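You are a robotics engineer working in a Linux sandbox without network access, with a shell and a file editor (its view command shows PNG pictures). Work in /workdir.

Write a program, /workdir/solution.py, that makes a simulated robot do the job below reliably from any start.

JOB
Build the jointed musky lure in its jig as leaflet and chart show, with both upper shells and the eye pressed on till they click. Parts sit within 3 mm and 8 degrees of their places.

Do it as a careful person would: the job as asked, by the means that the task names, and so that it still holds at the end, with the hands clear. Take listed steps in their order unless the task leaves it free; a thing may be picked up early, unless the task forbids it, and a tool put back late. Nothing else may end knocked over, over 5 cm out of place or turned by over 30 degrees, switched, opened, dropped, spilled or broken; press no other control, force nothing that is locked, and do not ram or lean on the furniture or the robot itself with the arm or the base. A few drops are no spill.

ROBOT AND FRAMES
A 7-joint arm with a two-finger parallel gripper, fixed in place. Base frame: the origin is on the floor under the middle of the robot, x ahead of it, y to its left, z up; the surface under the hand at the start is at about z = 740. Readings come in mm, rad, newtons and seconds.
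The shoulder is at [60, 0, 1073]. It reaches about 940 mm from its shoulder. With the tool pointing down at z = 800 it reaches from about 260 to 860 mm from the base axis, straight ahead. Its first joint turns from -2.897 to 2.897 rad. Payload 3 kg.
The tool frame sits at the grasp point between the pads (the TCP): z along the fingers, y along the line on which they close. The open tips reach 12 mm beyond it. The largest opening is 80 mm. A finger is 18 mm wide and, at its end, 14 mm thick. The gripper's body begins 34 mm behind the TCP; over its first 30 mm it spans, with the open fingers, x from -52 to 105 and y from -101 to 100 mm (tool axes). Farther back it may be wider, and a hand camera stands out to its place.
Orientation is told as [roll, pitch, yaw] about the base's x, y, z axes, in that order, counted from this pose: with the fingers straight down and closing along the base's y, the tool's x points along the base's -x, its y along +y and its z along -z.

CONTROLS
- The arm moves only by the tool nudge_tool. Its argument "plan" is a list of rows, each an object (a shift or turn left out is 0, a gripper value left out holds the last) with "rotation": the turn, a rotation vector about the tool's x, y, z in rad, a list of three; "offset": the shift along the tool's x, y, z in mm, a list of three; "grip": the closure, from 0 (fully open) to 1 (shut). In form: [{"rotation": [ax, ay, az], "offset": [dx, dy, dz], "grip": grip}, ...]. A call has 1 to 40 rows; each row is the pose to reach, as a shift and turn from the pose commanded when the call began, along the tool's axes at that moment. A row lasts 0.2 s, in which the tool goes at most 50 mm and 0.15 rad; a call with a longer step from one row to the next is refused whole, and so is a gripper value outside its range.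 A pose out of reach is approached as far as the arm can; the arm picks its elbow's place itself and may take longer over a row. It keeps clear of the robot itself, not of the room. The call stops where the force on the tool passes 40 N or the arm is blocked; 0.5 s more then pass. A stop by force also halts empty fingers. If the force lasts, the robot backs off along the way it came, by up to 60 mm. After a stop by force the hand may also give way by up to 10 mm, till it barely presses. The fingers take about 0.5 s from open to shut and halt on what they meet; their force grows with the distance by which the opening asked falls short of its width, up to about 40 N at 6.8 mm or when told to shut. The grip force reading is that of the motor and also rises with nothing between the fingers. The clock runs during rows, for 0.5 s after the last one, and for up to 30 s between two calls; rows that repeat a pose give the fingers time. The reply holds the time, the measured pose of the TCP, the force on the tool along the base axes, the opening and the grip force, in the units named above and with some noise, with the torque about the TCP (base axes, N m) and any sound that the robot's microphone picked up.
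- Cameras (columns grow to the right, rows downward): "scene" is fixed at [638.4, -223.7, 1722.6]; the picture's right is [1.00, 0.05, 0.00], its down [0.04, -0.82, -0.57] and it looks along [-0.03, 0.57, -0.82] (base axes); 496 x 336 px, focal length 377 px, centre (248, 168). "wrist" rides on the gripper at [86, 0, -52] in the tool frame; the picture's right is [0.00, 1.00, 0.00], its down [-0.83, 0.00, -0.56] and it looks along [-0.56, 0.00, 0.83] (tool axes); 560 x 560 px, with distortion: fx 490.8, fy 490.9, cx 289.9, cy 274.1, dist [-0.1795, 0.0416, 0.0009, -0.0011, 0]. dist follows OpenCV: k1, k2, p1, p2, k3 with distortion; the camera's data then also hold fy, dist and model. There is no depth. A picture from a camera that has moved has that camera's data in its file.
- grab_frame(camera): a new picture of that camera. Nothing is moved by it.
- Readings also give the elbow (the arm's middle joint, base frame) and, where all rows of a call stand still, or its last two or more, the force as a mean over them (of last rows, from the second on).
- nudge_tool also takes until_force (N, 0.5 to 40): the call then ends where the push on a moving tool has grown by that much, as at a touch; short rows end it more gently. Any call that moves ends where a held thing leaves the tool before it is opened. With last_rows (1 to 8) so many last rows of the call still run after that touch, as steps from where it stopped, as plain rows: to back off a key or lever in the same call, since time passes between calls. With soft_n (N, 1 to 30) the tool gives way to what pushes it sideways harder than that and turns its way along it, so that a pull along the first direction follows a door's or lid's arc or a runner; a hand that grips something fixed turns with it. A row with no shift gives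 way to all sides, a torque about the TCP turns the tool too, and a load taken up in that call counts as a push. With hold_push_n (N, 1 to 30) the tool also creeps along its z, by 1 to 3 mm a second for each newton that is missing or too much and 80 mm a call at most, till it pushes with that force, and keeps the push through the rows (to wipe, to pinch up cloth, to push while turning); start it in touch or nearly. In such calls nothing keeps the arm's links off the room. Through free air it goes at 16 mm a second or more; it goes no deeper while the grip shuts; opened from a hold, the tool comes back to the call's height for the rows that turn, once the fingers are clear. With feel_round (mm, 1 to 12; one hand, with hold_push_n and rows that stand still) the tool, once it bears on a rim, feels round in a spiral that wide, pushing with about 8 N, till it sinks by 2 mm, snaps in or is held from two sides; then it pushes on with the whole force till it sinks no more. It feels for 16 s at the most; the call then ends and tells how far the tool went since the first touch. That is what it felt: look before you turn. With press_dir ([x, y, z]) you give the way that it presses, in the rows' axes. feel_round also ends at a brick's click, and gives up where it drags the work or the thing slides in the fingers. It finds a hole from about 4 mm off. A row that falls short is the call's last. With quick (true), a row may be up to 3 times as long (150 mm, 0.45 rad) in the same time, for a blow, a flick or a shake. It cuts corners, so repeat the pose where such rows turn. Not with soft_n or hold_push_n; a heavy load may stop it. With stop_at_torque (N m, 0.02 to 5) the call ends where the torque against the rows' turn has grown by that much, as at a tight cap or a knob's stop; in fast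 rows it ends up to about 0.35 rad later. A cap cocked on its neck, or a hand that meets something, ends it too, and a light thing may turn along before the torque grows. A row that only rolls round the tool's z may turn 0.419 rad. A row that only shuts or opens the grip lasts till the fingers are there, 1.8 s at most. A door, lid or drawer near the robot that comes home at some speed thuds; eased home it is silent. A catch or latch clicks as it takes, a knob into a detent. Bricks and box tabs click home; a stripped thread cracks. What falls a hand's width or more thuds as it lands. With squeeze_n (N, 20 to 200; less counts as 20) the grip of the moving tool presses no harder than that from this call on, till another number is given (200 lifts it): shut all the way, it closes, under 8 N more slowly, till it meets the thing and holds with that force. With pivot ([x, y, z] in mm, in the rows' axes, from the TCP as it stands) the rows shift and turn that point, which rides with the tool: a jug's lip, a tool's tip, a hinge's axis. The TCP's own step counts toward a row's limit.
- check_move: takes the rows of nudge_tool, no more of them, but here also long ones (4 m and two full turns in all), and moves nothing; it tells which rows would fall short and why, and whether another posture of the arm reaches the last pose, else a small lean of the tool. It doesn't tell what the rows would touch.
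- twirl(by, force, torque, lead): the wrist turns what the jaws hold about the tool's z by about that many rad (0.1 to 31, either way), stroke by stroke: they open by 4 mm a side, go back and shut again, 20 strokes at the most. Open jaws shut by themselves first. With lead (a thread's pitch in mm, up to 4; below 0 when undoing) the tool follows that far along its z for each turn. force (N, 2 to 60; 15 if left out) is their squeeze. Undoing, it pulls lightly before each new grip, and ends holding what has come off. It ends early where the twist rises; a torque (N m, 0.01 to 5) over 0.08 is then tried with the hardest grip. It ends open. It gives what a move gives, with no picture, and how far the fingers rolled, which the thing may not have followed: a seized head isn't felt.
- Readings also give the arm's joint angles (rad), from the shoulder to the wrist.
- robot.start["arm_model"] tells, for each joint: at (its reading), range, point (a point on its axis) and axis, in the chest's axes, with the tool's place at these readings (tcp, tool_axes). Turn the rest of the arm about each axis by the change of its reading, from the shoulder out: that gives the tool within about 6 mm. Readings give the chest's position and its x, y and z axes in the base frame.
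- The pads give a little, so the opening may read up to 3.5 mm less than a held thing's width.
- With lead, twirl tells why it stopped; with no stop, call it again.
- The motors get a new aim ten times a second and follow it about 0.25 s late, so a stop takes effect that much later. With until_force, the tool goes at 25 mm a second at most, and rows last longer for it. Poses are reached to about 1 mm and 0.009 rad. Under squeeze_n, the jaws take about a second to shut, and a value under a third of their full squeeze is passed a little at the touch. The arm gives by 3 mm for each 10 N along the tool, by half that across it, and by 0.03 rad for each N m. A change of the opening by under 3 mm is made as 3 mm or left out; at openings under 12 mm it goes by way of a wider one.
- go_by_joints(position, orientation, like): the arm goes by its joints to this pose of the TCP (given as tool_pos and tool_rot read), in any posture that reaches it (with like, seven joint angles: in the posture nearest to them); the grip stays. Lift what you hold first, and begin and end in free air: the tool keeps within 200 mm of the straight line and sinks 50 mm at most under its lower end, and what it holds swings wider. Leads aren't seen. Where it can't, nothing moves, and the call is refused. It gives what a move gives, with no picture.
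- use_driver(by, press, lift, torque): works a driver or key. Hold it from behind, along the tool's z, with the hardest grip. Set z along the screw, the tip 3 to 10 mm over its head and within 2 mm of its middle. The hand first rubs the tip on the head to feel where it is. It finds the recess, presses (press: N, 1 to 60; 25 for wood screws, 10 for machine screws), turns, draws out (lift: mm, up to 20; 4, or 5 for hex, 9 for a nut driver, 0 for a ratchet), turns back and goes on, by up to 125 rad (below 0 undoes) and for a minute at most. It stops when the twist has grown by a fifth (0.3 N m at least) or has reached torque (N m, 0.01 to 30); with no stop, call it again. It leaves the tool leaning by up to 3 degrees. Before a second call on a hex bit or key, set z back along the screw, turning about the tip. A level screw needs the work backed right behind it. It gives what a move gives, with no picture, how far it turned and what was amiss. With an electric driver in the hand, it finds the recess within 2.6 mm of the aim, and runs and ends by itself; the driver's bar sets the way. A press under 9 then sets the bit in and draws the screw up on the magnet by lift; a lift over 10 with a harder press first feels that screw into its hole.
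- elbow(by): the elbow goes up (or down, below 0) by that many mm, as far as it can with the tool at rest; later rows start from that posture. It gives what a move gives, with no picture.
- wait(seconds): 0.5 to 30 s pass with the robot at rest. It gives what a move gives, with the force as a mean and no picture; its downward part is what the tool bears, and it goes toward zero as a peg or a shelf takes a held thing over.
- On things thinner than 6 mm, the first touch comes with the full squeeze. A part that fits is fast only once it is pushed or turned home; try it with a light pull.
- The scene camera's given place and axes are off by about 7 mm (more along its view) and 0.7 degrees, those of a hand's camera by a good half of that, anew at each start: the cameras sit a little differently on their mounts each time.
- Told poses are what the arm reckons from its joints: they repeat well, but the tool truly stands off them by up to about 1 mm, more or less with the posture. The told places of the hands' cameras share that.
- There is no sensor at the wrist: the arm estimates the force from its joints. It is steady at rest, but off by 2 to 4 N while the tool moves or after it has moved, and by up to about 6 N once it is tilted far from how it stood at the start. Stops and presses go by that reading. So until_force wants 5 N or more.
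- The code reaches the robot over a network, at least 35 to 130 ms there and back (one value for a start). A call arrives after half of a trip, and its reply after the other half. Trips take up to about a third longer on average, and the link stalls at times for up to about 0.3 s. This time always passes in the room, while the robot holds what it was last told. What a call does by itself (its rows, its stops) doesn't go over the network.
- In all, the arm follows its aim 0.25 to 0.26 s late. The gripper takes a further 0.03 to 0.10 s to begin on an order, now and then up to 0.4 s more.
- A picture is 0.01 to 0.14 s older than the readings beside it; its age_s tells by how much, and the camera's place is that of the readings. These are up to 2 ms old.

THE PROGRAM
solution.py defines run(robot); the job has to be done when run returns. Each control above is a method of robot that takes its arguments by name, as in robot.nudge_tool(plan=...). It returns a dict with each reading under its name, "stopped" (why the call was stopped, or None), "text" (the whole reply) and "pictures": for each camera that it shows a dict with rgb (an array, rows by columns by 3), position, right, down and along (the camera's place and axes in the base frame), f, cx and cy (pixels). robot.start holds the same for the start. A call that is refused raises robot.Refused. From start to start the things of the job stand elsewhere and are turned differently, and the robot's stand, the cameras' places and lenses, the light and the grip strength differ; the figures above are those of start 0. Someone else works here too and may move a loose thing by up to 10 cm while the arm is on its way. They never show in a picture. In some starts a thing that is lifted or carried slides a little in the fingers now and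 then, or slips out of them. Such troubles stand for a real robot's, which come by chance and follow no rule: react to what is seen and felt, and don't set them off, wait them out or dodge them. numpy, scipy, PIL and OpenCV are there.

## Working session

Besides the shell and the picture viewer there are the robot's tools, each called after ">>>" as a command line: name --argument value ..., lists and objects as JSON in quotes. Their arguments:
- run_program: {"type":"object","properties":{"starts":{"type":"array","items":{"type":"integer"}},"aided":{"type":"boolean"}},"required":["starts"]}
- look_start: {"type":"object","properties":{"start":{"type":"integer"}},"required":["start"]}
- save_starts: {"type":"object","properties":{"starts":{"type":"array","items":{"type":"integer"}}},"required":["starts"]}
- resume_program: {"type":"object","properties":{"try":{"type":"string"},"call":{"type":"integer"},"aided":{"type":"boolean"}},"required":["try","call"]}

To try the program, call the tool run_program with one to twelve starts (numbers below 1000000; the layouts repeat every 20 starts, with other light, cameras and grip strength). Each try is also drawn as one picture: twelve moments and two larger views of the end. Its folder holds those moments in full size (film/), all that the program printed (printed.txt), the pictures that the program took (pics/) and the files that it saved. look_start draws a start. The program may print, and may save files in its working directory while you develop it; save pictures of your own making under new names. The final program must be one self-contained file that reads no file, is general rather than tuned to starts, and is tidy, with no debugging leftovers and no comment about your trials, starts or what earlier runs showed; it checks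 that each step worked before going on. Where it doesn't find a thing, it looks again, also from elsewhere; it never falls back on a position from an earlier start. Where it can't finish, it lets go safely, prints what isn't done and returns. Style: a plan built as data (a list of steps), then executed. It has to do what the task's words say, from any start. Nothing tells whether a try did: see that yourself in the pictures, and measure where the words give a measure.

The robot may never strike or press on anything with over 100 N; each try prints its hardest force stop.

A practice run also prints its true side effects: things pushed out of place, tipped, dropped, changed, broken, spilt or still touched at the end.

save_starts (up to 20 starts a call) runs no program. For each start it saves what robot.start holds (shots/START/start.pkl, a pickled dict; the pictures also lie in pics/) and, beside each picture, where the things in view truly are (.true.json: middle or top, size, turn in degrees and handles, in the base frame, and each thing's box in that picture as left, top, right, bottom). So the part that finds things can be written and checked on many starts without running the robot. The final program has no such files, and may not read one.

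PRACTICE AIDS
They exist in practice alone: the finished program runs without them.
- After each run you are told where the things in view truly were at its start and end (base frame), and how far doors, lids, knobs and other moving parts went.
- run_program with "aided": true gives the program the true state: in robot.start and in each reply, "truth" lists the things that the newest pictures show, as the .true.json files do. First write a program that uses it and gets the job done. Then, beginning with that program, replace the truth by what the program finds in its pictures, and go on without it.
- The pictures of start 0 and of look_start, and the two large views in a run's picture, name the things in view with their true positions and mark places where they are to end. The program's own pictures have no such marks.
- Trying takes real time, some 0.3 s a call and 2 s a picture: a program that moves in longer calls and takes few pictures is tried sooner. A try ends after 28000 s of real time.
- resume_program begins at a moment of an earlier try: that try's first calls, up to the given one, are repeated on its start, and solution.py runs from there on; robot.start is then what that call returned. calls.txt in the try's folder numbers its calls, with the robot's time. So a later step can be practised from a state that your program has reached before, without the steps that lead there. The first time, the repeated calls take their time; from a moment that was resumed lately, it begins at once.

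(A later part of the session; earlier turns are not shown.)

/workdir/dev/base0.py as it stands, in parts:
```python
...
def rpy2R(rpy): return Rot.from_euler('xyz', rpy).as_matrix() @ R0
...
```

```bash
cd /workdir; python3 -c "
import json,pickle,numpy as np,sys,glob
sys.path.insert(0,'dev')
from base0 import *
np.set_printoptions(suppress=True,precision=4,linewidth=200)
d=pickle.load(open('shots/15/start.pkl','rb')); m=d['arm_model']
def fk(q):
    T=np.eye(4)
    for i in range(7):
        R=Rot.from_rotvec(np.array(m['axis'][i])*(q[i]-m['at'][i])).as_matrix(); p=np.array(m['point'][i])
        A=np.eye(4);A[:3,:3]=R;A[:3,3]=p-R@p; T=T@A
    return T[:3,:3]@m['tcp']+T[:3,3]+d['chest position'], T[:3,:3]@np.array(m['tool_axes']).T
for n in ['over']+[f'jig{k}' for k in range(17)]:
    p=pickle.load(open(f'runs/003_start15/{n}.pkl','rb')); R=rpy2R(p['tool_rot'])
    a,b=fk(p['q'])
    print(n,(R.T@(p['position']-p['tool_pos'])).round(1),R.T@p['along'],R.T@p['right'],(a-p['tool_pos']).round(1),Rot.from_matrix(b@R.T).as_rotvec(),p['age_s'])
print(m)
"

```

```text
over [ 86.8   0.6 -52.2] [-0.5634 -0.0019  0.8261] [-0.0006  1.      0.0019] [ 0.2  0.4 -0.1] [-0.0003 -0.0009 -0.0006] 0.033
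jig0 [ 87.    0.4 -52.1] [-0.5653 -0.0016  0.8249] [-0.0003  1.      0.0017] [-0.   0.7 -0.4] [ 0.0007 -0.0013 -0.0009] 0.03
jig1 [ 87.2   0.5 -52.1] [-0.5637 -0.0014  0.8261] [-0.0004  1.      0.0014] [-0.4 -0.  -0.3] [-0.0023 -0.0001 -0.0005] 0.041
jig2 [ 86.3   0.5 -52.6] [-0.5612 -0.0013  0.8276] [-0.0018  1.      0.0004] [0.2 0.3 0.6] [ 0.0001 -0.0011 -0.0004] 0.034
jig3 [ 86.8  -0.6 -52.5] [-0.5636  0.0014  0.8261] [ 0.0015  1.     -0.0008] [ 0.4 -0.3  0.1] [-0.0003  0.0002 -0.0015] 0.035
jig4 [ 85.5  -0.3 -52.3] [-0.5607  0.0018  0.828 ] [ 0.0011  1.     -0.0015] [ 0.1 -0.4 -0.6] [ 0.0001 -0.0002 -0.0007] 0.041
jig5 [ 86.1  -0.8 -52.5] [-0.5606  0.0021  0.828 ] [ 0.0004  1.     -0.0023] [-0.1 -0.2 -0.4] [-0.0004 -0.0006 -0.0008] 0.044
jig6 [ 86.   -0.1 -52.2] [-0.5613  0.0012  0.8277] [ 0.0004  1.     -0.0012] [-0.1  0.8  0.6] [0.0019 0.0002 0.002 ] 0.055
jig7 [ 85.6  -0.6 -52.5] [-0.5615  0.0011  0.8276] [ 0.0001  1.     -0.0013] [-0.7  0.6 -0.3] [0.0014 0.0024 0.0007] 0.055
jig8 [ 87.   -0.1 -52.3] [-0.5636  0.      0.826 ] [-0.0004  1.     -0.0003] [ 0.1 -0.1  0.1] [-0.0004 -0.     -0.001 ] 0.028
jig9 [ 86.8  -0.4 -52.5] [-0.5624 -0.0001  0.8269] [0.     1.0001 0.0002] [-0.5  0.  -0.5] [-0.0008  0.0017  0.0003] 0.029
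jig10 [ 87.4  -0.1 -52.5] [-0.5615  0.0017  0.8274] [ 0.0012  1.0001 -0.0012] [ 0.1 -0.3 -0.3] [ 0.0002  0.0011 -0.0018] 0.03
jig11 [ 86.4   0.6 -52.2] [-0.5622 -0.0014  0.8269] [-0.001   1.0001  0.001 ] [-0.5  1.1  0.5] [-0.0005 -0.0012  0.0006] 0.023
jig12 [ 86.8  -0.3 -51.2] [-0.5631 -0.0029  0.8263] [-0.001   1.0001  0.0027] [-0.7  0.9 -0.6] [0.0002 0.0009 0.0015] 0.051
jig13 [ 87.2  -0.1 -52.3] [-0.5638 -0.0025  0.8259] [-0.     1.     0.003] [-0.   0.5  0.6] [-0.0003 -0.0021  0.0014] 0.038
jig14 [ 86.9  -0.1 -52.3] [-0.564  -0.0005  0.8257] [-0.0007  1.      0.0002] [-0.1 -0.1  0.4] [ 0.0007  0.0012 -0.0012] 0.054
jig15 [ 87.1   0.3 -52.3] [-0.5636 -0.001   0.826 ] [0.     1.     0.0014] [ 0.5 -0.6 -0.2] [ 0.0005  0.0001 -0.0006] 0.032
jig16 [ 86.6   1.3 -52. ] [-0.5636  0.0002  0.8261] [0.0017 1.     0.0009] [-0.1  0.   0.4] [ 0.001  -0.0015 -0.0002] 0.043
{'at': [1.27357, -0.27524, 0.00122, 2.49547, 0.0, 0.92276, 1.27618], 'range': [[-2.86234, 2.86234], [-1.72788, 1.72788], [-2.86234, 2.86234], [0.10472, 3.03687], [-2.86234, 2.86234], [-0.57596, 3.12414], [-3.64774, 2.07694]], 'point': [[60.0, 0.0, 0.0], [60.0, 0.0, 0.0], [34.8, -82.1, 304.1], [58.0, -6.2, 326.5], [161.9, 334.1, 160.0], [161.9, 334.1, 160.0], [187.5, 418.1, 52.9]], 'axis': [[0.0, 0.0, 1.0], [-0.9562, 0.2929, 0.0], [-0.0796, -0.2599, 0.9624], [-0.9565, 0.2918, -0.0003], [0.2326, 0.7618, -0.6047], [-0.9565, 0.2918, -0.0003], [-0.0001, -0.0013, -1.0]], 'slides': [False, False, False, False, False, False, False], 'tcp': [187.5, 418.0, -47.1], 'tool_axes': [[-1.0, 0.0016, 0.0001], [0.0016, 1.0, -0.0013], [-0.0001, -0.0013, -1.0]]}
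```

```bash
cd /workdir; cat > dev/base1.py <<'E'
import numpy as np, cv2, json, pickle
from scipy.spatial.transform import Rotation as Rot
np.set_printoptions(suppress=True,precision=4,linewidth=200)
R0 = np.diag([-1.0, 1.0, -1.0])
def rpy2R(rpy): return Rot.from_euler('xyz', rpy).as_matrix() @ R0
def R2rpy(R): return Rot.from_matrix(R @ R0.T).as_euler('xyz')
def Rz(a): return Rot.from_euler('z', a).as_matrix()
def down(yaw, tilt=0.0):
    return Rz(yaw) @ Rot.from_euler('y', tilt).as_matrix() @ R0
CAM=np.array([86.6,0,-52.3]); ALONG=np.array([-0.5622,0,0.827])
class Arm:
    def __init__(s, robot):
        s.r=robot; s.last=robot.start; s.sync(); s.grip=0.0; s.n=0
    def sync(s):
        s.p=np.array(s.last['tool_pos'],float); s.R=rpy2R(s.last['tool_rot'])
    def rows(s, way, step=40., turn=0.13):
        out=[]; p0,Ra=s.p,s.R
        for p1,Rb in way:
            p1=np.array(p1,float)
            ea,eb=R2rpy(Ra),R2rpy(Rb)
            for e in (ea,eb): e[2]=(e[2]-1.4+np.pi)%(2*np.pi)+1.4-np.pi
            n=max(1,int(np.ceil(max(np.linalg.norm(p1-p0)/step,np.linalg.norm(eb-ea)/turn))))
            for i in range(1,n+1):
                out.append((p0+(p1-p0)*i/n, rpy2R(ea+(eb-ea)*i/n)))
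            p0,Ra=p1,Rb
        return out
    def go(s, way, grip=None, step=40., turn=0.13, **kw):
        rows=s.rows(way,step,turn)
        if grip is not None: s.grip=grip
        for k in range(0,len(rows),20):
            ch=rows[k:k+20]
            plan=[dict(offset=(s.R.T@(p-s.p)).tolist(),rotation=Rot.from_matrix(s.R.T@R).as_rotvec().tolist(),grip=s.grip) for p,R in ch]
            s.last=s.r.nudge_tool(plan=plan,**kw)
            s.p,s.R=ch[-1]
            if s.last['stopped'] or np.linalg.norm(s.p-s.last['tool_pos'])>8 or Rot.from_matrix(rpy2R(s.last['tool_rot'])@s.R.T).magnitude()>.04:
                print('STOP',s.last['stopped'],repr(s.last['text'])); s.sync(); break
        return s.last
    def jgo(s,p,R,like=None):
        kw={} if like is None else dict(like=list(like))
        s.last=s.r.go_by_joints(position=list(map(float,p)),orientation=R2rpy(R).tolist(),**kw); s.p=np.array(p,float); s.R=R
    def report(s,tag=''):
        L=s.last
        print(tag,'t',L['clock'],'cmd',s.p.round(1),'err',(np.array(L['tool_pos'])-s.p).round(1),'rerr',Rot.from_matrix(rpy2R(L['tool_rot'])@s.R.T).as_rotvec().round(3),'F',L['ft_force'],'w',L['gripper_width'],L['grip_force'],'q',np.round(L['joint angles'],2))
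    def snap(s,n):
        p=dict(s.r.grab_frame(camera='wrist')['pictures']['wrist']); p['tool_pos']=s.last['tool_pos']; p['tool_rot']=s.last['tool_rot']; p['q']=s.last['joint angles']; p['cmd']=(s.p,s.R); p['w']=s.last['gripper_width']
        pickle.dump(p,open(f'{n}.pkl','wb')); s.report(n); return p
    def view(s,target,yaw,tilt,dist):
        R=down(yaw,tilt)
        return np.array(target,float)-R@(CAM+ALONG*dist),R
E
cat dev/base1.py > solution.py; cat >> solution.py <<'E'
def run(robot):
    a=Arm(robot)
    y=np.radians(45)
    a.go([([400,330,1050],down(y))])
    T=robot.grab_frame(camera='scene')['truth']
    snap=a.snap
    for i in range(4):
        a.last=robot.wait(seconds=0.5); a.report('wait')
        p=robot.grab_frame(camera='wrist')['pictures']['wrist']; print(p['position'],p['along'],p['right'])
    for i,d in enumerate([.5,.5,.5,.5,-.5,-.5,-.5,-.5]):
        a.go([(a.p+[d,0,0],a.R)]); a.report('small')
        p=robot.grab_frame(camera='wrist')['pictures']['wrist']; print(p['position'],p['along'],p['right'])
    for g in (.25,.5,.75,.9,1.0,0):
        a.go([(a.p,a.R)],grip=g); snap(f'grip{g}')
    J=np.array([527,442,750.]); u=np.array([0.6,-0.8,0])
    k=0
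    for du,yy,tl,d in [(0,45,0,330),(0,45,.5,330),(0,135,0.2,330),(0,-45,0.2,330),(0,225,0,250),(-100,225,0,170),(0,225,0,170),(100,225,0,170),(100,135,0,170),(0,135,0,170),(-100,135,0,170),(-110,45,0,150),(0,45,0,150),(110,45,0,150),(110,45,.55,170),(0,45,.55,170),(-110,45,.55,170)]:
        a.go([a.view(J+u*du,np.radians(yy),tl,d)]); snap(f'jig{k}'); k+=1
    seen=set()
    for t in T:
        n=t['name'].replace(' ','_')
        if n in seen or n in ('leaflet','lure_chart','slotted_block'): continue
        if n=='wire_hanger' and t['centre'][0]>300: continue
        seen.add(n); print(t)
        c=np.array(t['centre']); big='shell' in n
        az=np.degrees(np.arctan2(c[1],c[0]-60))
        d=(200 if 'head' in n else 160) if big else 135
        views=[(45,.55,d+20),(45,0,d),(-5,0,d),(95,0,d)]
        if c[0]+c[1]<1000: views=[(az,.55,d+20),(az-90,0,d),(az,0,d),(az+90,0,d),(az+180,0,d)]
        if n in('diving_lip','joint_link'): views+=[(45,-.3,170),(15,-.3,170)]
        if n in('glass_eye',): views+=[(45,-.3,170)]
        for k,(yy,tl,dd) in enumerate(views):
            p,R=a.view(c,np.radians(yy),tl,dd)
            if k==0:
                a.go([(np.r_[a.p[:2],900],a.R)])
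                a.jgo([.8*p[0],.8*p[1],900],down(np.radians(az)),like=[np.radians(az),.3,0,2,0,.8,0]); a.report('jgo')
                a.go([(p,R)])
            else: a.go([(p,R)])
            snap(f'{n}{k}')
E
```

```text
(no output)
```

>>> run_program --starts '[15]' --aided true

```text
start 15: the program ran to its end; ended at 255 s after 199 calls; force stops 0; side effects: none; picture: runs/004_start15/film.png
truly, at the start (base frame, mm): lower head shell middle [353.0, 372.0, 749.0], turned -23.0 degrees; lower tail shell middle [249.0, 699.0, 749.0], turned 30.0 degrees; wire hanger middle [618.0, 481.0, 748.0], turned -83.0 degrees; wire hanger middle [328.0, 618.0, 748.0], turned 171.0 degrees; wire hanger middle [224.0, 519.0, 748.0], turned -67.0 degrees; joint link middle [489.0, 649.0, 748.0], turned 47.0 degrees; large ballast slug middle [512.0, 233.0, 748.0], turned 75.0 degrees; small ballast slug middle [710.0, 352.0, 748.0], turned -139.0 degrees; rattle chamber middle [486.0, 313.0, 748.0], turned 126.0 degrees; diving lip middle [679.0, 442.0, 763.0], turned -71.0 degrees; upper head shell middle [592.0, 118.0, 751.0], turned -135.0 degrees; upper tail shell middle [776.0, 183.0, 749.0], turned 35.0 degrees; glass eye middle [713.0, 248.0, 745.0], turned -175.0 degrees
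truly, at the end (base frame, mm): lower head shell middle [353.0, 372.0, 749.0], turned -23.0 degrees; lower tail shell middle [249.0, 699.0, 749.0], turned 30.0 degrees; joint link middle [489.0, 649.0, 748.0], turned 47.0 degrees; large ballast slug middle [512.0, 233.0, 748.0], turned 75.0 degrees; small ballast slug middle [710.0, 352.0, 748.0], turned -139.0 degrees; diving lip middle [679.0, 442.0, 763.0], turned -71.0 degrees; upper head shell middle [592.0, 118.0, 751.0], turned -135.0 degrees; upper tail shell middle [776.0, 183.0, 749.0], turned 35.0 degrees; glass eye middle [713.0, 248.0, 745.0], turned -175.0 degrees; slotted block middle [674.0, 440.0, 747.0], turned -71.0 degrees; lure chart middle [938.0, 459.0, 873.0], turned -56.0 degrees
6.2 829. ] err [ 0.7 -0.4  1.2] rerr [ 0.003  0.001 -0.002] F [-1.5, 1.1, -1.0] w 79.9 0.1 q [ 0.43  0.91 -0.24  1.34  0.24  0.92  1.46]
upper_tail_shell2 t 221.9 cmd [772.8 182.2 829. ] err [0.4 0.1 0.8] rerr [-0.002 -0.     0.003] F [0.3, 2.4, -1.1] w 79.9 0.0 q [ 0.24  0.88  0.02  1.36 -0.02  0.9   0.01]
upper_tail_shell3 t 225.2 cmd [776.8 179.8 829. ] err [ 0.7 -0.1  0.9] rerr [ 0.004  0.002 -0.001] F [0.2, 0.5, -0.7] w 79.9 0.2 q [ 0.03  0.92  0.3   1.33 -0.29  0.94 -1.43]
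upper_tail_shell4 t 228.4 cmd [779.2 183.8 829. ] err [ 0.2 -0.3  0.5] rerr [ 0.003 -0.003  0.002] F [0.0, -0.6, -0.3] w 79.9 0.0 q [-0.14  1.    0.55  1.3  -0.55  0.99 -2.88]
{'name': 'glass eye', 'centre': [713.0, 248.0, 745.0], 'size': [15.0, 15.0, 11.0], 'yaw': -175.0, 'tilt': 0, 'foot_top_z': [740.0, 751.0]}
jgo t 234.1 cmd [599.7 209.5 900. ] err [0.3 0.4 0.6] rerr [0.002 0.002 0.   ] F [-0.7, 0.2, -2.9] w 79.9 0.1 q [ 0.43  0.33 -0.06  2.11  0.03  0.71 -0.02]
STOP None "clock: 236.1\ntool_pos: [721.9, 251.6, 826.3]\ntool_rot: [0.002, 0.449, 0.366]\nft_force: [-0.7, 0.3, -1.5]\nmoment: [-0.17, 0.04, 0.0]\ngripper_width: 79.9\ngrip_force: 0.1\njoint angles: [0.375, 1.306, -0.04, 0.543, 0.037, 1.742, -0.01]\nelbow: [365.0, 117.1, 1077.1]\nout of reach, approached as far as the arm can: row 5 (row 5: the arm is stretched; short by 34.0 mm and 0.105 rad)\njoints allow a turn about the tool's z of: [2.094, -3.665]\nchest position: [-0.1, 0.1, 1072.9]\nchest axes: [[1.0, 0.0, 0.0], [0.0, 1.0, 0.0], [0.0, 0.0, 1.0]]"
glass_eye0 t 236.1 cmd [721.9 251.6 826.3] err [0. 0. 0.] rerr [0. 0. 0.] F [-0.7, 0.3, -1.5] w 79.9 0.1 q [ 0.38  1.31 -0.04  0.54  0.04  1.74 -0.01]
glass_eye1 t 239.3 cmd [716.8 238.  804.3] err [-0.5 -0.2  0.2] rerr [-0.004 -0.004 -0.003] F [0.2, 1.7, -0.2] w 79.9 0.1 q [ 0.63  0.84 -0.34  1.56  0.35  0.79  1.36]
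glass_eye2 t 242.6 cmd [723.  251.8 804.3] err [0.4 0.8 0.8] rerr [0.    0.    0.002] F [-0.1, 1.7, -1.1] w 79.9 0.1 q [ 0.39  0.84 -0.03  1.51  0.04  0.79 -0.02]
glass_eye3 t 245.8 cmd [709.2 258.  804.3] err [-0.1  0.6  0.7] rerr [-0.004 -0.004  0.   ] F [-0.1, 1.2, -0.1] w 79.9 0.1 q [ 0.16  0.83  0.26  1.57 -0.28  0.78 -1.39]
glass_eye4 t 249.2 cmd [703.  244.2 804.3] err [0.1 0.8 0.1] rerr [-0.005 -0.002 -0.001] F [0.1, 0.1, -0.7] w 79.9 0.1 q [-0.08  0.87  0.53  1.6  -0.56  0.82 -2.82]
glass_eye5 t 254.8 cmd [688.5 223.5 826.7] err [-0.4  1.4  0.5] rerr [-0.001  0.004 -0.005] F [0.4, 1.1, -0.8] w 79.9 0.0 q [ 0.18  0.63  0.16  1.95  0.14  0.31 -0.61]
```

```bash
cd /workdir; cut -c1-175 runs/004_start15/printed.txt | head -66; grep STOP runs/004_start15/printed.txt | cut -c1-400
```

```text
wait t 3.1 cmd [ 400.  330. 1050.] err [0.5 0.2 0.2] rerr [ 0.     0.003 -0.001] F [-0.7, 0.8, 0.0] w 79.9 0.1 q [ 1.13 -0.2  -0.34  2.34 -0.08  1.    0.05]
[ 338.7  269.2 1102.7] [ 0.397   0.3971 -0.8276] [-0.7055  0.7088  0.0017]
wait t 4.2 cmd [ 400.  330. 1050.] err [0.5 0.2 0.2] rerr [-0.001  0.004 -0.001] F [-0.6, 0.8, -0.1] w 79.9 0.0 q [ 1.13 -0.2  -0.34  2.34 -0.08  1.    0.05]
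[ 338.7  269.2 1102.7] [ 0.397   0.397  -0.8276] [-0.7055  0.7088  0.0017]
wait t 5.3 cmd [ 400.  330. 1050.] err [0.5 0.2 0.2] rerr [-0.001  0.004 -0.001] F [-0.8, 0.7, -0.1] w 79.9 0.0 q [ 1.13 -0.2  -0.34  2.34 -0.08  1.    0.05]
[ 338.7  269.2 1102.7] [ 0.3969  0.397  -0.8276] [-0.7055  0.7088  0.0017]
wait t 6.5 cmd [ 400.  330. 1050.] err [0.5 0.2 0.2] rerr [ 0.     0.003 -0.001] F [-0.6, 0.7, -0.1] w 79.9 0.2 q [ 1.13 -0.2  -0.34  2.34 -0.08  1.    0.05]
[ 338.7  269.2 1102.7] [ 0.397   0.397  -0.8276] [-0.7055  0.7088  0.0017]
small t 7.3 cmd [ 400.5  330.  1050. ] err [0.  0.3 0.2] rerr [ 0.     0.003 -0.001] F [-0.6, 0.7, -0.2] w 79.9 0.0 q [ 1.13 -0.2  -0.34  2.34 -0.08  1.    0.05]
[ 338.7  269.2 1102.7] [ 0.397   0.397  -0.8276] [-0.7055  0.7088  0.0017]
small t 8.2 cmd [ 401.  330. 1050.] err [0.6 0.6 0.3] rerr [-0.001  0.004 -0.001] F [-1.2, 0.0, -0.4] w 79.9 0.1 q [ 1.12 -0.2  -0.34  2.34 -0.08  1.    0.04]
[ 339.9  269.5 1102.6] [ 0.397   0.3969 -0.8275] [-0.7054  0.7088  0.0015]
small t 9.0 cmd [ 401.5  330.  1050. ] err [0.  0.6 0.3] rerr [ 0.     0.003 -0.001] F [-1.0, 0.0, -0.2] w 79.9 0.1 q [ 1.12 -0.2  -0.34  2.34 -0.08  1.    0.04]
[ 339.9  269.5 1102.6] [ 0.397   0.397  -0.8275] [-0.7055  0.7087  0.0015]
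small t 9.8 cmd [ 402.  330. 1050.] err [ 0.8 -0.2  0.2] rerr [ 0.     0.003 -0.001] F [-1.0, 1.5, -0.6] w 79.9 0.1 q [ 1.12 -0.2  -0.35  2.34 -0.08  1.    0.04]
[ 341.1  268.9 1102.8] [ 0.3972  0.397  -0.8275] [-0.7054  0.7088  0.0013]
small t 10.7 cmd [ 401.5  330.  1050. ] err [ 1.2 -0.1  0.2] rerr [ 0.     0.003 -0.001] F [-1.1, 1.6, -0.9] w 79.9 0.1 q [ 1.12 -0.2  -0.35  2.34 -0.08  1.    0.04]
[ 341.1  269.  1102.8] [ 0.3972  0.397  -0.8275] [-0.7055  0.7087  0.0013]
small t 11.5 cmd [ 401.  330. 1050.] err [ 0.7 -0.2  0.4] rerr [ 0.     0.003 -0.001] F [0.2, 1.5, -0.9] w 79.9 0.0 q [ 1.12 -0.2  -0.35  2.34 -0.08  1.    0.04]
[ 340.   268.3 1102.8] [ 0.3968  0.3974 -0.8274] [-0.7059  0.7083  0.0017]
small t 12.3 cmd [ 400.5  330.  1050. ] err [0.6 0.  0. ] rerr [ 0.     0.003 -0.001] F [0.7, 0.5, -1.0] w 79.9 0.0 q [ 1.12 -0.2  -0.34  2.34 -0.08  1.    0.05]
[ 339.4  268.9 1102.5] [ 0.3969  0.3973 -0.8274] [-0.7058  0.7084  0.0015]
small t 13.2 cmd [ 400.  330. 1050.] err [ 0.1 -0.1  0.1] rerr [ 0.     0.003 -0.001] F [0.6, 0.8, -0.3] w 79.9 0.0 q [ 1.12 -0.21 -0.34  2.34 -0.08  1.    0.05]
[ 338.6  268.8 1102.6] [ 0.397   0.3968 -0.8276] [-0.7057  0.7086  0.0013]
grip0.25 t 14.2 cmd [ 400.  330. 1050.] err [ 0.1 -0.1  0.2] rerr [ 0.     0.003 -0.001] F [0.4, 0.7, -0.4] w 60.1 0.1 q [ 1.12 -0.21 -0.34  2.34 -0.08  1.    0.05]
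grip0.5 t 15.3 cmd [ 400.  330. 1050.] err [ 0.1 -0.1  0.2] rerr [ 0.     0.003 -0.001] F [0.4, 0.5, -0.3] w 39.9 0.0 q [ 1.12 -0.21 -0.34  2.34 -0.08  1.    0.05]
grip0.75 t 16.3 cmd [ 400.  330. 1050.] err [ 0.1 -0.1  0.2] rerr [ 0.     0.003 -0.001] F [0.4, 0.7, -0.3] w 20.1 0.0 q [ 1.12 -0.21 -0.34  2.34 -0.08  1.    0.05]
grip0.9 t 17.4 cmd [ 400.  330. 1050.] err [ 0.1 -0.1  0.2] rerr [ 0.     0.003 -0.001] F [0.4, 0.8, -0.3] w 7.9 0.0 q [ 1.12 -0.21 -0.34  2.34 -0.08  1.    0.05]
grip1.0 t 18.4 cmd [ 400.  330. 1050.] err [ 0.1 -0.1  0.2] rerr [ 0.     0.003 -0.001] F [0.4, 0.7, -0.3] w 0.0 30.7 q [ 1.12 -0.21 -0.34  2.34 -0.08  1.    0.05]
grip0 t 20.1 cmd [ 400.  330. 1050.] err [ 0.1 -0.1  0.2] rerr [-0.001  0.004 -0.001] F [0.5, 0.7, -0.2] w 79.9 0.0 q [ 1.12 -0.21 -0.34  2.34 -0.08  1.    0.05]
jig0 t 21.3 cmd [457.  372.  970.6] err [ 0.6  0.3 -0.8] rerr [-0.004  0.006 -0.001] F [-1.2, 0.3, 0.2] w 79.9 0.0 q [ 1.1   0.13 -0.35  2.2   0.06  0.83 -0.08]
jig1 t 23.0 cmd [540.4 455.4 991. ] err [-0.2  0.  -0.1] rerr [-0.002 -0.001  0.003] F [-0.8, 1.6, -0.5] w 79.9 0.1 q [ 0.95  0.87 -0.34  0.95  0.2   1.86 -0.13]
jig2 t 26.3 cmd [564.6 404.4 985.9] err [ 0.5  0.3 -0.3] rerr [-0.003 -0.     0.001] F [0.6, 1.4, -0.1] w 79.9 0.1 q [ 0.91  0.38 -0.21  1.79 -0.15  0.96 -1.56]
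jig3 t 32.5 cmd [489.4 479.6 985.9] err [ 0.6  0.4 -0.1] rerr [-0.001  0.002 -0.001] F [-0.5, 0.1, -0.1] w 79.9 0.1 q [ 1.24  0.42 -0.51  1.78  0.47  1.04  1.31]
jig4 t 41.0 cmd [565.1 480.1 904.4] err [ 0.5  0.2 -0.7] rerr [0.001 0.001 0.007] F [-1.1, 0.0, -0.2] w 79.9 0.1 q [ 0.59  0.65  0.21  1.58 -0.16  0.92 -3.09]
jig5 t 42.6 cmd [473.3 528.3 838.3] err [-0.5  0.7 -0.1] rerr [0.003 0.    0.002] F [-0.7, 0.2, 0.8] w 79.9 0.0 q [ 0.73  0.68  0.2   1.72 -0.18  0.76 -2.91]
jig6 t 43.9 cmd [533.3 448.3 838.3] err [ 0.3  0.2 -0.4] rerr [0.005 0.002 0.003] F [-1.0, 0.4, -0.1] w 79.9 0.1 q [ 0.59  0.63  0.18  1.81 -0.15  0.72 -3.08]
jig7 t 45.1 cmd [593.3 368.3 838.3] err [-0.   0.7 -0.2] rerr [0.004 0.004 0.003] F [-0.8, 1.0, -0.2] w 79.9 0.2 q [ 0.44  0.62  0.18  1.82 -0.15  0.71 -3.23]
jig8 t 48.4 cmd [593.3 355.7 838.3] err [ 0.4  0.6 -0.2] rerr [ 0.     0.    -0.002] F [0.6, 0.9, -0.5] w 79.9 0.1 q [ 0.72  0.6  -0.14  1.86  0.12  0.7  -1.84]
jig9 t 49.6 cmd [533.3 435.7 838.3] err [ 0.1  0.3 -0.2] rerr [-0.001 -0.001  0.002] F [-0.6, 1.4, 0.8] w 79.9 0.1 q [ 0.84  0.6  -0.1   1.85  0.09  0.7  -1.67]
jig10 t 50.9 cmd [473.3 515.7 838.3] err [ 1.  -0.2  0.2] rerr [-0.002 -0.002  0.002] F [0.8, 0.2, -1.2] w 79.9 0.0 q [ 0.98  0.65 -0.09  1.77  0.08  0.73 -1.51]
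jig11 t 54.1 cmd [462.6 531.6 821.8] err [0.2 0.6 0.5] rerr [-0.    -0.003 -0.001] F [-0.9, 0.3, -0.4] w 79.9 0.1 q [ 1.27  0.74 -0.38  1.72  0.37  0.75 -0.08]
jig12 t 55.5 cmd [528.6 443.6 821.8] err [ 0.5 -0.2 -0. ] rerr [0.003 0.    0.004] F [-0.6, 1.2, -1.1] w 79.9 0.0 q [ 1.12  0.68 -0.38  1.82  0.37  0.71 -0.26]
jig13 t 56.7 cmd [594.6 355.6 821.8] err [0.9 0.8 0.5] rerr [0.003 0.    0.004] F [-0.6, 0.8, 0.5] w 79.9 0.1 q [ 0.97  0.68 -0.41  1.83  0.4   0.71 -0.45]
jig14 t 58.4 cmd [620.2 381.2 830. ] err [0.3 0.2 0.8] rerr [ 0.002 -0.002  0.004] F [-1.2, -0.2, -1.0] w 79.9 0.0 q [ 0.8   1.19 -0.39  0.81  0.24  1.72 -0.27]
jig15 t 59.6 cmd [554.2 469.2 830. ] err [ 0.2  0.3 -0.1] rerr [ 0.001 -0.003  0.005] F [0.4, -0.3, -0.5] w 79.9 0.0 q [ 0.9   1.24 -0.32  0.7   0.26  1.78 -0.11]
STOP None "clock: 60.8\ntool_pos: [531.6, 498.1, 829.5]\ntool_rot: [0.0, 0.547, 0.789]\nft_force: [-0.2, 0.5, -0.1]\nmoment: [-0.13, -0.04, 0.03]\ngripper_width: 79.9\ngrip_fo
jig16 t 60.8 cmd [531.6 498.1 829.5] err [0. 0. 0.] rerr [0. 0. 0.] F [-0.2, 0.5, -0.1] w 79.9 0.0 q [ 0.9   1.31 -0.3   0.55  0.27  1.85 -0.04]
{'name': 'lower head shell', 'centre': [353.0, 372.0, 749.0], 'size': [180.0, 54.0, 18.0], 'yaw': -23.0, 'tilt': 0, 'foot_top_z': [740.0, 758.0]}
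jgo t 66.1 cmd [300.3 320.3 900. ] err [-0.2  0.1  0.1] rerr [ 0.001  0.002 -0.003] F [0.2, 1.1, 0.1] w 79.9 0.1 q [ 0.93 -0.11 -0.01  2.72  0.    0.53  0.02]
lower_head_shell0 t 67.8 cmd [375.4 400.4 878.9] err [ 0.   0.4 -0.4] rerr [ 0.003  0.    -0.003] F [0.1, 0.5, -0.5] w 79.9 0.0 q [ 0.91  0.47 -0.01  1.9   0.    1.32 -0.  ]
lower_head_shell1 t 71.0 cmd [332.7 388.  862.1] err [-0.6 -0.4  0. ] rerr [-0.002 -0.005 -0.001] F [-0.3, 0.7, -1.1] w 79.9 0.1 q [ 1.12  0.17 -0.16  2.49  0.05  0.48  1.6 ]
lower_head_shell2 t 74.3 cmd [337.  351.7 862.1] err [0.1 0.3 0.2] rerr [-0.001 -0.002  0.001] F [-0.8, 0.9, -0.5] w 79.9 0.1 q [ 0.89  0.11  0.01  2.57 -0.    0.45  0.  ]
lower_head_shell3 t 77.5 cmd [373.3 356.  862.1] err [0.5 0.2 0.2] rerr [-0.004 -0.002  0.006] F [-1.8, -0.1, 0.0] w 79.9 0.0 q [ 0.67  0.17  0.17  2.48 -0.07  0.49 -1.58]
lower_head_shell4 t 80.8 cmd [369.  392.3 862.1] err [0.5 0.6 0.1] rerr [-0.    -0.004  0.004] F [-0.7, -0.7, 0.0] w 79.9 0.1 q [ 0.53  0.24  0.36  2.4  -0.18  0.52 -3.02]
{'name': 'wire hanger', 'centre': [224.0, 519.0, 748.0], 'size': [37.0, 12.0, 16.0], 'yaw': -67.0, 'tilt': 0, 'foot_top_z': [740.0, 756.0]}
jgo t 86.5 cmd [188.6 445.1 900. ] err [0.3 0.1 0.2] rerr [-0.003 -0.001  0.001] F [1.1, 1.1, 0.2] w 79.9 0.1 q [ 1.3   0.05 -0.01  2.52 -0.    0.58  0.02]
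wire_hanger0 t 88.1 cmd [235.8 556.4 813. ] err [-0.4  0.2  0.2] rerr [-0.002 -0.001  0.002] F [-0.4, 2.7, 0.4] w 79.9 0.0 q [ 1.31  0.78 -0.05  1.54  0.04  1.37 -0.02]
wire_hanger1 t 91.3 cmd [234.2 515.8 807.3] err [ 0.6 -0.1 -0.2] rerr [-0.004  0.001 -0.005] F [0.0, 2.2, -0.9] w 79.9 0.0 q [ 1.61  0.48 -0.34  2.22  0.34  0.49  1.32]
wire_hanger2 t 94.6 cmd [227.2 529.2 807.3] err [ 0.2  0.1 -0.3] rerr [0.    0.    0.004] F [-0.4, 0.2, -0.3] w 79.9 0.1 q [ 1.31  0.47 -0.04  2.19  0.04  0.48 -0.03]
wire_hanger3 t 97.8 cmd [213.8 522.2 807.3] err [-0.4  0.2  0.1] rerr [-0.004  0.001  0.002] F [0.4, 0.6, -0.3] w 79.9 0.1 q [ 1.    0.47  0.26  2.22 -0.26  0.48 -1.37]
wire_hanger4 t 101.0 cmd [220.8 508.8 807.3] err [0.2 0.5 0.3] rerr [-0.001 -0.004  0.002] F [-0.4, 1.6, 0.2] w 79.9 0.1 q [ 0.68  0.51  0.54  2.24 -0.54  0.51 -2.77]
{'name': 'joint link', 'centre': [489.0, 649.0, 748.0], 'size': [50.0, 12.0, 16.0], 'yaw': 47.0, 'tilt': 0, 'foot_top_z': [740.0, 756.0]}
jgo t 107.0 cmd [413.4 541.4 900. ] err [0.4 0.3 0.3] rerr [-0.003  0.004 -0.003] F [-1.8, 0.8, -0.7] w 79.9 0.0 q [ 0.97  0.5   0.03  1.83 -0.02  0.82  0.02]
STOP None "clock: 108.7\ntool_pos: [470.1, 616.3, 851.9]\ntool_rot: [0.002, 0.304, 0.876]\nft_force: [0.6, 0.5, -0.9]\nmoment: [-0.15, 0.08, 0.04]\ngripper_width: 79.9\ngrip_f
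joint_link0 t 108.7 cmd [470.1 616.3 851.9] err [0. 0. 0.] rerr [0. 0. 0.] F [0.6, 0.5, -0.9] w 79.9 0.0 q [0.97 1.25 0.02 0.59 0.01 1.61 0.1 ]
STOP None "clock: 60.8\ntool_pos: [531.6, 498.1, 829.5]\ntool_rot: [0.0, 0.547, 0.789]\nft_force: [-0.2, 0.5, -0.1]\nmoment: [-0.13, -0.04, 0.03]\ngripper_width: 79.9\ngrip_force: 0.0\njoint angles: [0.902, 1.314, -0.295, 0.545, 0.272, 1.852, -0.044]\nelbow: [281.1, 241.0, 1076.9]\nout of reach, approached as far as the arm can: row 2 (row 2: the arm is stretched; short by 36.0 mm and 0.0 rad)\njo
STOP None "clock: 108.7\ntool_pos: [470.1, 616.3, 851.9]\ntool_rot: [0.002, 0.304, 0.876]\nft_force: [0.6, 0.5, -0.9]\nmoment: [-0.15, 0.08, 0.04]\ngripper_width: 79.9\ngrip_force: 0.0\njoint angles: [0.967, 1.246, 0.021, 0.586, 0.01, 1.611, 0.101]\nelbow: [243.0, 268.9, 1095.1]\nout of reach, approached as far as the arm can: row 3 (row 3: the arm is stretched; short by 9.0 mm and 0.017 rad)\njoi
STOP None "clock: 145.4\ntool_pos: [692.0, 356.1, 839.2]\ntool_rot: [0.002, 0.38, 0.697]\nft_force: [-0.6, -1.0, -0.2]\nmoment: [-0.02, 0.04, 0.04]\ngripper_width: 79.9\ngrip_force: 0.1\njoint angles: [0.527, 1.311, 0.014, 0.499, -0.073, 1.707, -0.161]\nelbow: [341.9, 165.0, 1074.0]\nout of reach, approached as far as the arm can: row 4 (row 4: the arm is stretched; short by 20.0 mm and 0.07 rad)\
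STOP None "clock: 179.2\ntool_pos: [651.9, 433.7, 855.6]\ntool_rot: [-0.005, 0.339, 0.721]\nft_force: [0.1, -0.3, -0.7]\nmoment: [-0.12, 0.01, 0.03]\ngripper_width: 79.9\ngrip_force: 0.1\njoint angles: [0.634, 1.276, 0.026, 0.52, -0.054, 1.682, -0.073]\nelbow: [322.0, 195.1, 1085.9]\nout of reach, approached as far as the arm can: row 4 (row 4: the arm is stretched; short by 34.0 mm and 0.105 rad)
STOP None "clock: 215.4\ntool_pos: [761.0, 180.3, 857.6]\ntool_rot: [-0.002, 0.378, 0.249]\nft_force: [0.3, 0.2, -1.0]\nmoment: [-0.13, 0.02, 0.03]\ngripper_width: 79.9\ngrip_force: 0.1\njoint angles: [0.246, 1.255, 0.016, 0.555, -0.016, 1.71, 0.005]\nelbow: [376.1, 81.1, 1092.9]\nout of reach, approached as far as the arm can: row 4 (row 4: the arm is stretched; short by 21.0 mm and 0.07 rad)\njo
STOP None "clock: 236.1\ntool_pos: [721.9, 251.6, 826.3]\ntool_rot: [0.002, 0.449, 0.366]\nft_force: [-0.7, 0.3, -1.5]\nmoment: [-0.17, 0.04, 0.0]\ngripper_width: 79.9\ngrip_force: 0.1\njoint angles: [0.375, 1.306, -0.04, 0.543, 0.037, 1.742, -0.01]\nelbow: [365.0, 117.1, 1077.1]\nout of reach, approached as far as the arm can: row 5 (row 5: the arm is stretched; short by 34.0 mm and 0.105 rad)\nj
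```

```bash
cd /workdir; cat > dev/mk.py <<'E'
import pickle,cv2,numpy as np,sys
from PIL import Image
def sheet(ims,out,cols):
    h=max(i.shape[0] for i in ims); w=max(i.shape[1] for i in ims)
    ims=[cv2.copyMakeBorder(i,0,h-i.shape[0],0,w-i.shape[1],0) for i in ims]
    while len(ims)%cols: ims.append(np.zeros_like(ims[0]))
    Image.fromarray(np.vstack([np.hstack(ims[i:i+cols]) for i in range(0,len(ims),cols)])).save(out)
def ld(run,n): return pickle.load(open(f'{run}/{n}.pkl','rb'))
def crop(p,r=140,s=1.5,c=(290,274)):
    return cv2.resize(p['rgb'][max(0,c[1]-r):c[1]+r,max(0,c[0]-r):c[0]+r][::-1,::-1].copy(),None,fx=s,fy=s,interpolation=cv2.INTER_CUBIC)
E
python3 -c "
import sys; sys.path.insert(0,'dev')
from mk import *
R='runs/004_start15'
sheet([crop(ld(R,n),274,1) for n in ['lower_head_shell0','lower_head_shell2','lower_head_shell4','lower_tail_shell0','lower_tail_shell2','lower_tail_shell4','upper_head_shell0','upper_head_shell1','upper_tail_shell1']],'dev/a.png',3)
sheet([crop(ld(R,n),125,1.3) for n in ['wire_hanger0','wire_hanger1','wire_hanger2','wire_hanger3','joint_link2','diving_lip1','diving_lip2','diving_lip3','diving_lip4','diving_lip5','glass_eye1','glass_eye5','large_ballast_slug2','rattle_chamber2','small_ballast_slug2']],'dev/b.png',5)
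"
```

```text
Traceback (most recent call last):
  File "<string>", line 5, in <module>
    sheet([crop(ld(R,n),274,1) for n in ['lower_head_shell0','lower_head_shell2','lower_head_shell4','lower_tail_shell0','lower_tail_shell2','lower_tail_shell4','upper_head_shell0','upper_head_shell1','upper_tail_shell1']],'dev/a.png',3)
                ~~^^^^^
  File "/workdir/dev/mk.py", line 8, in ld
    def ld(run,n): return pickle.load(open(f'{run}/{n}.pkl','rb'))
                                      ~~~~^^^^^^^^^^^^^^^^^^^^^^^
FileNotFoundError: [Errno 2] No such file or directory: 'runs/004_start15/lower_tail_shell0.pkl'
```

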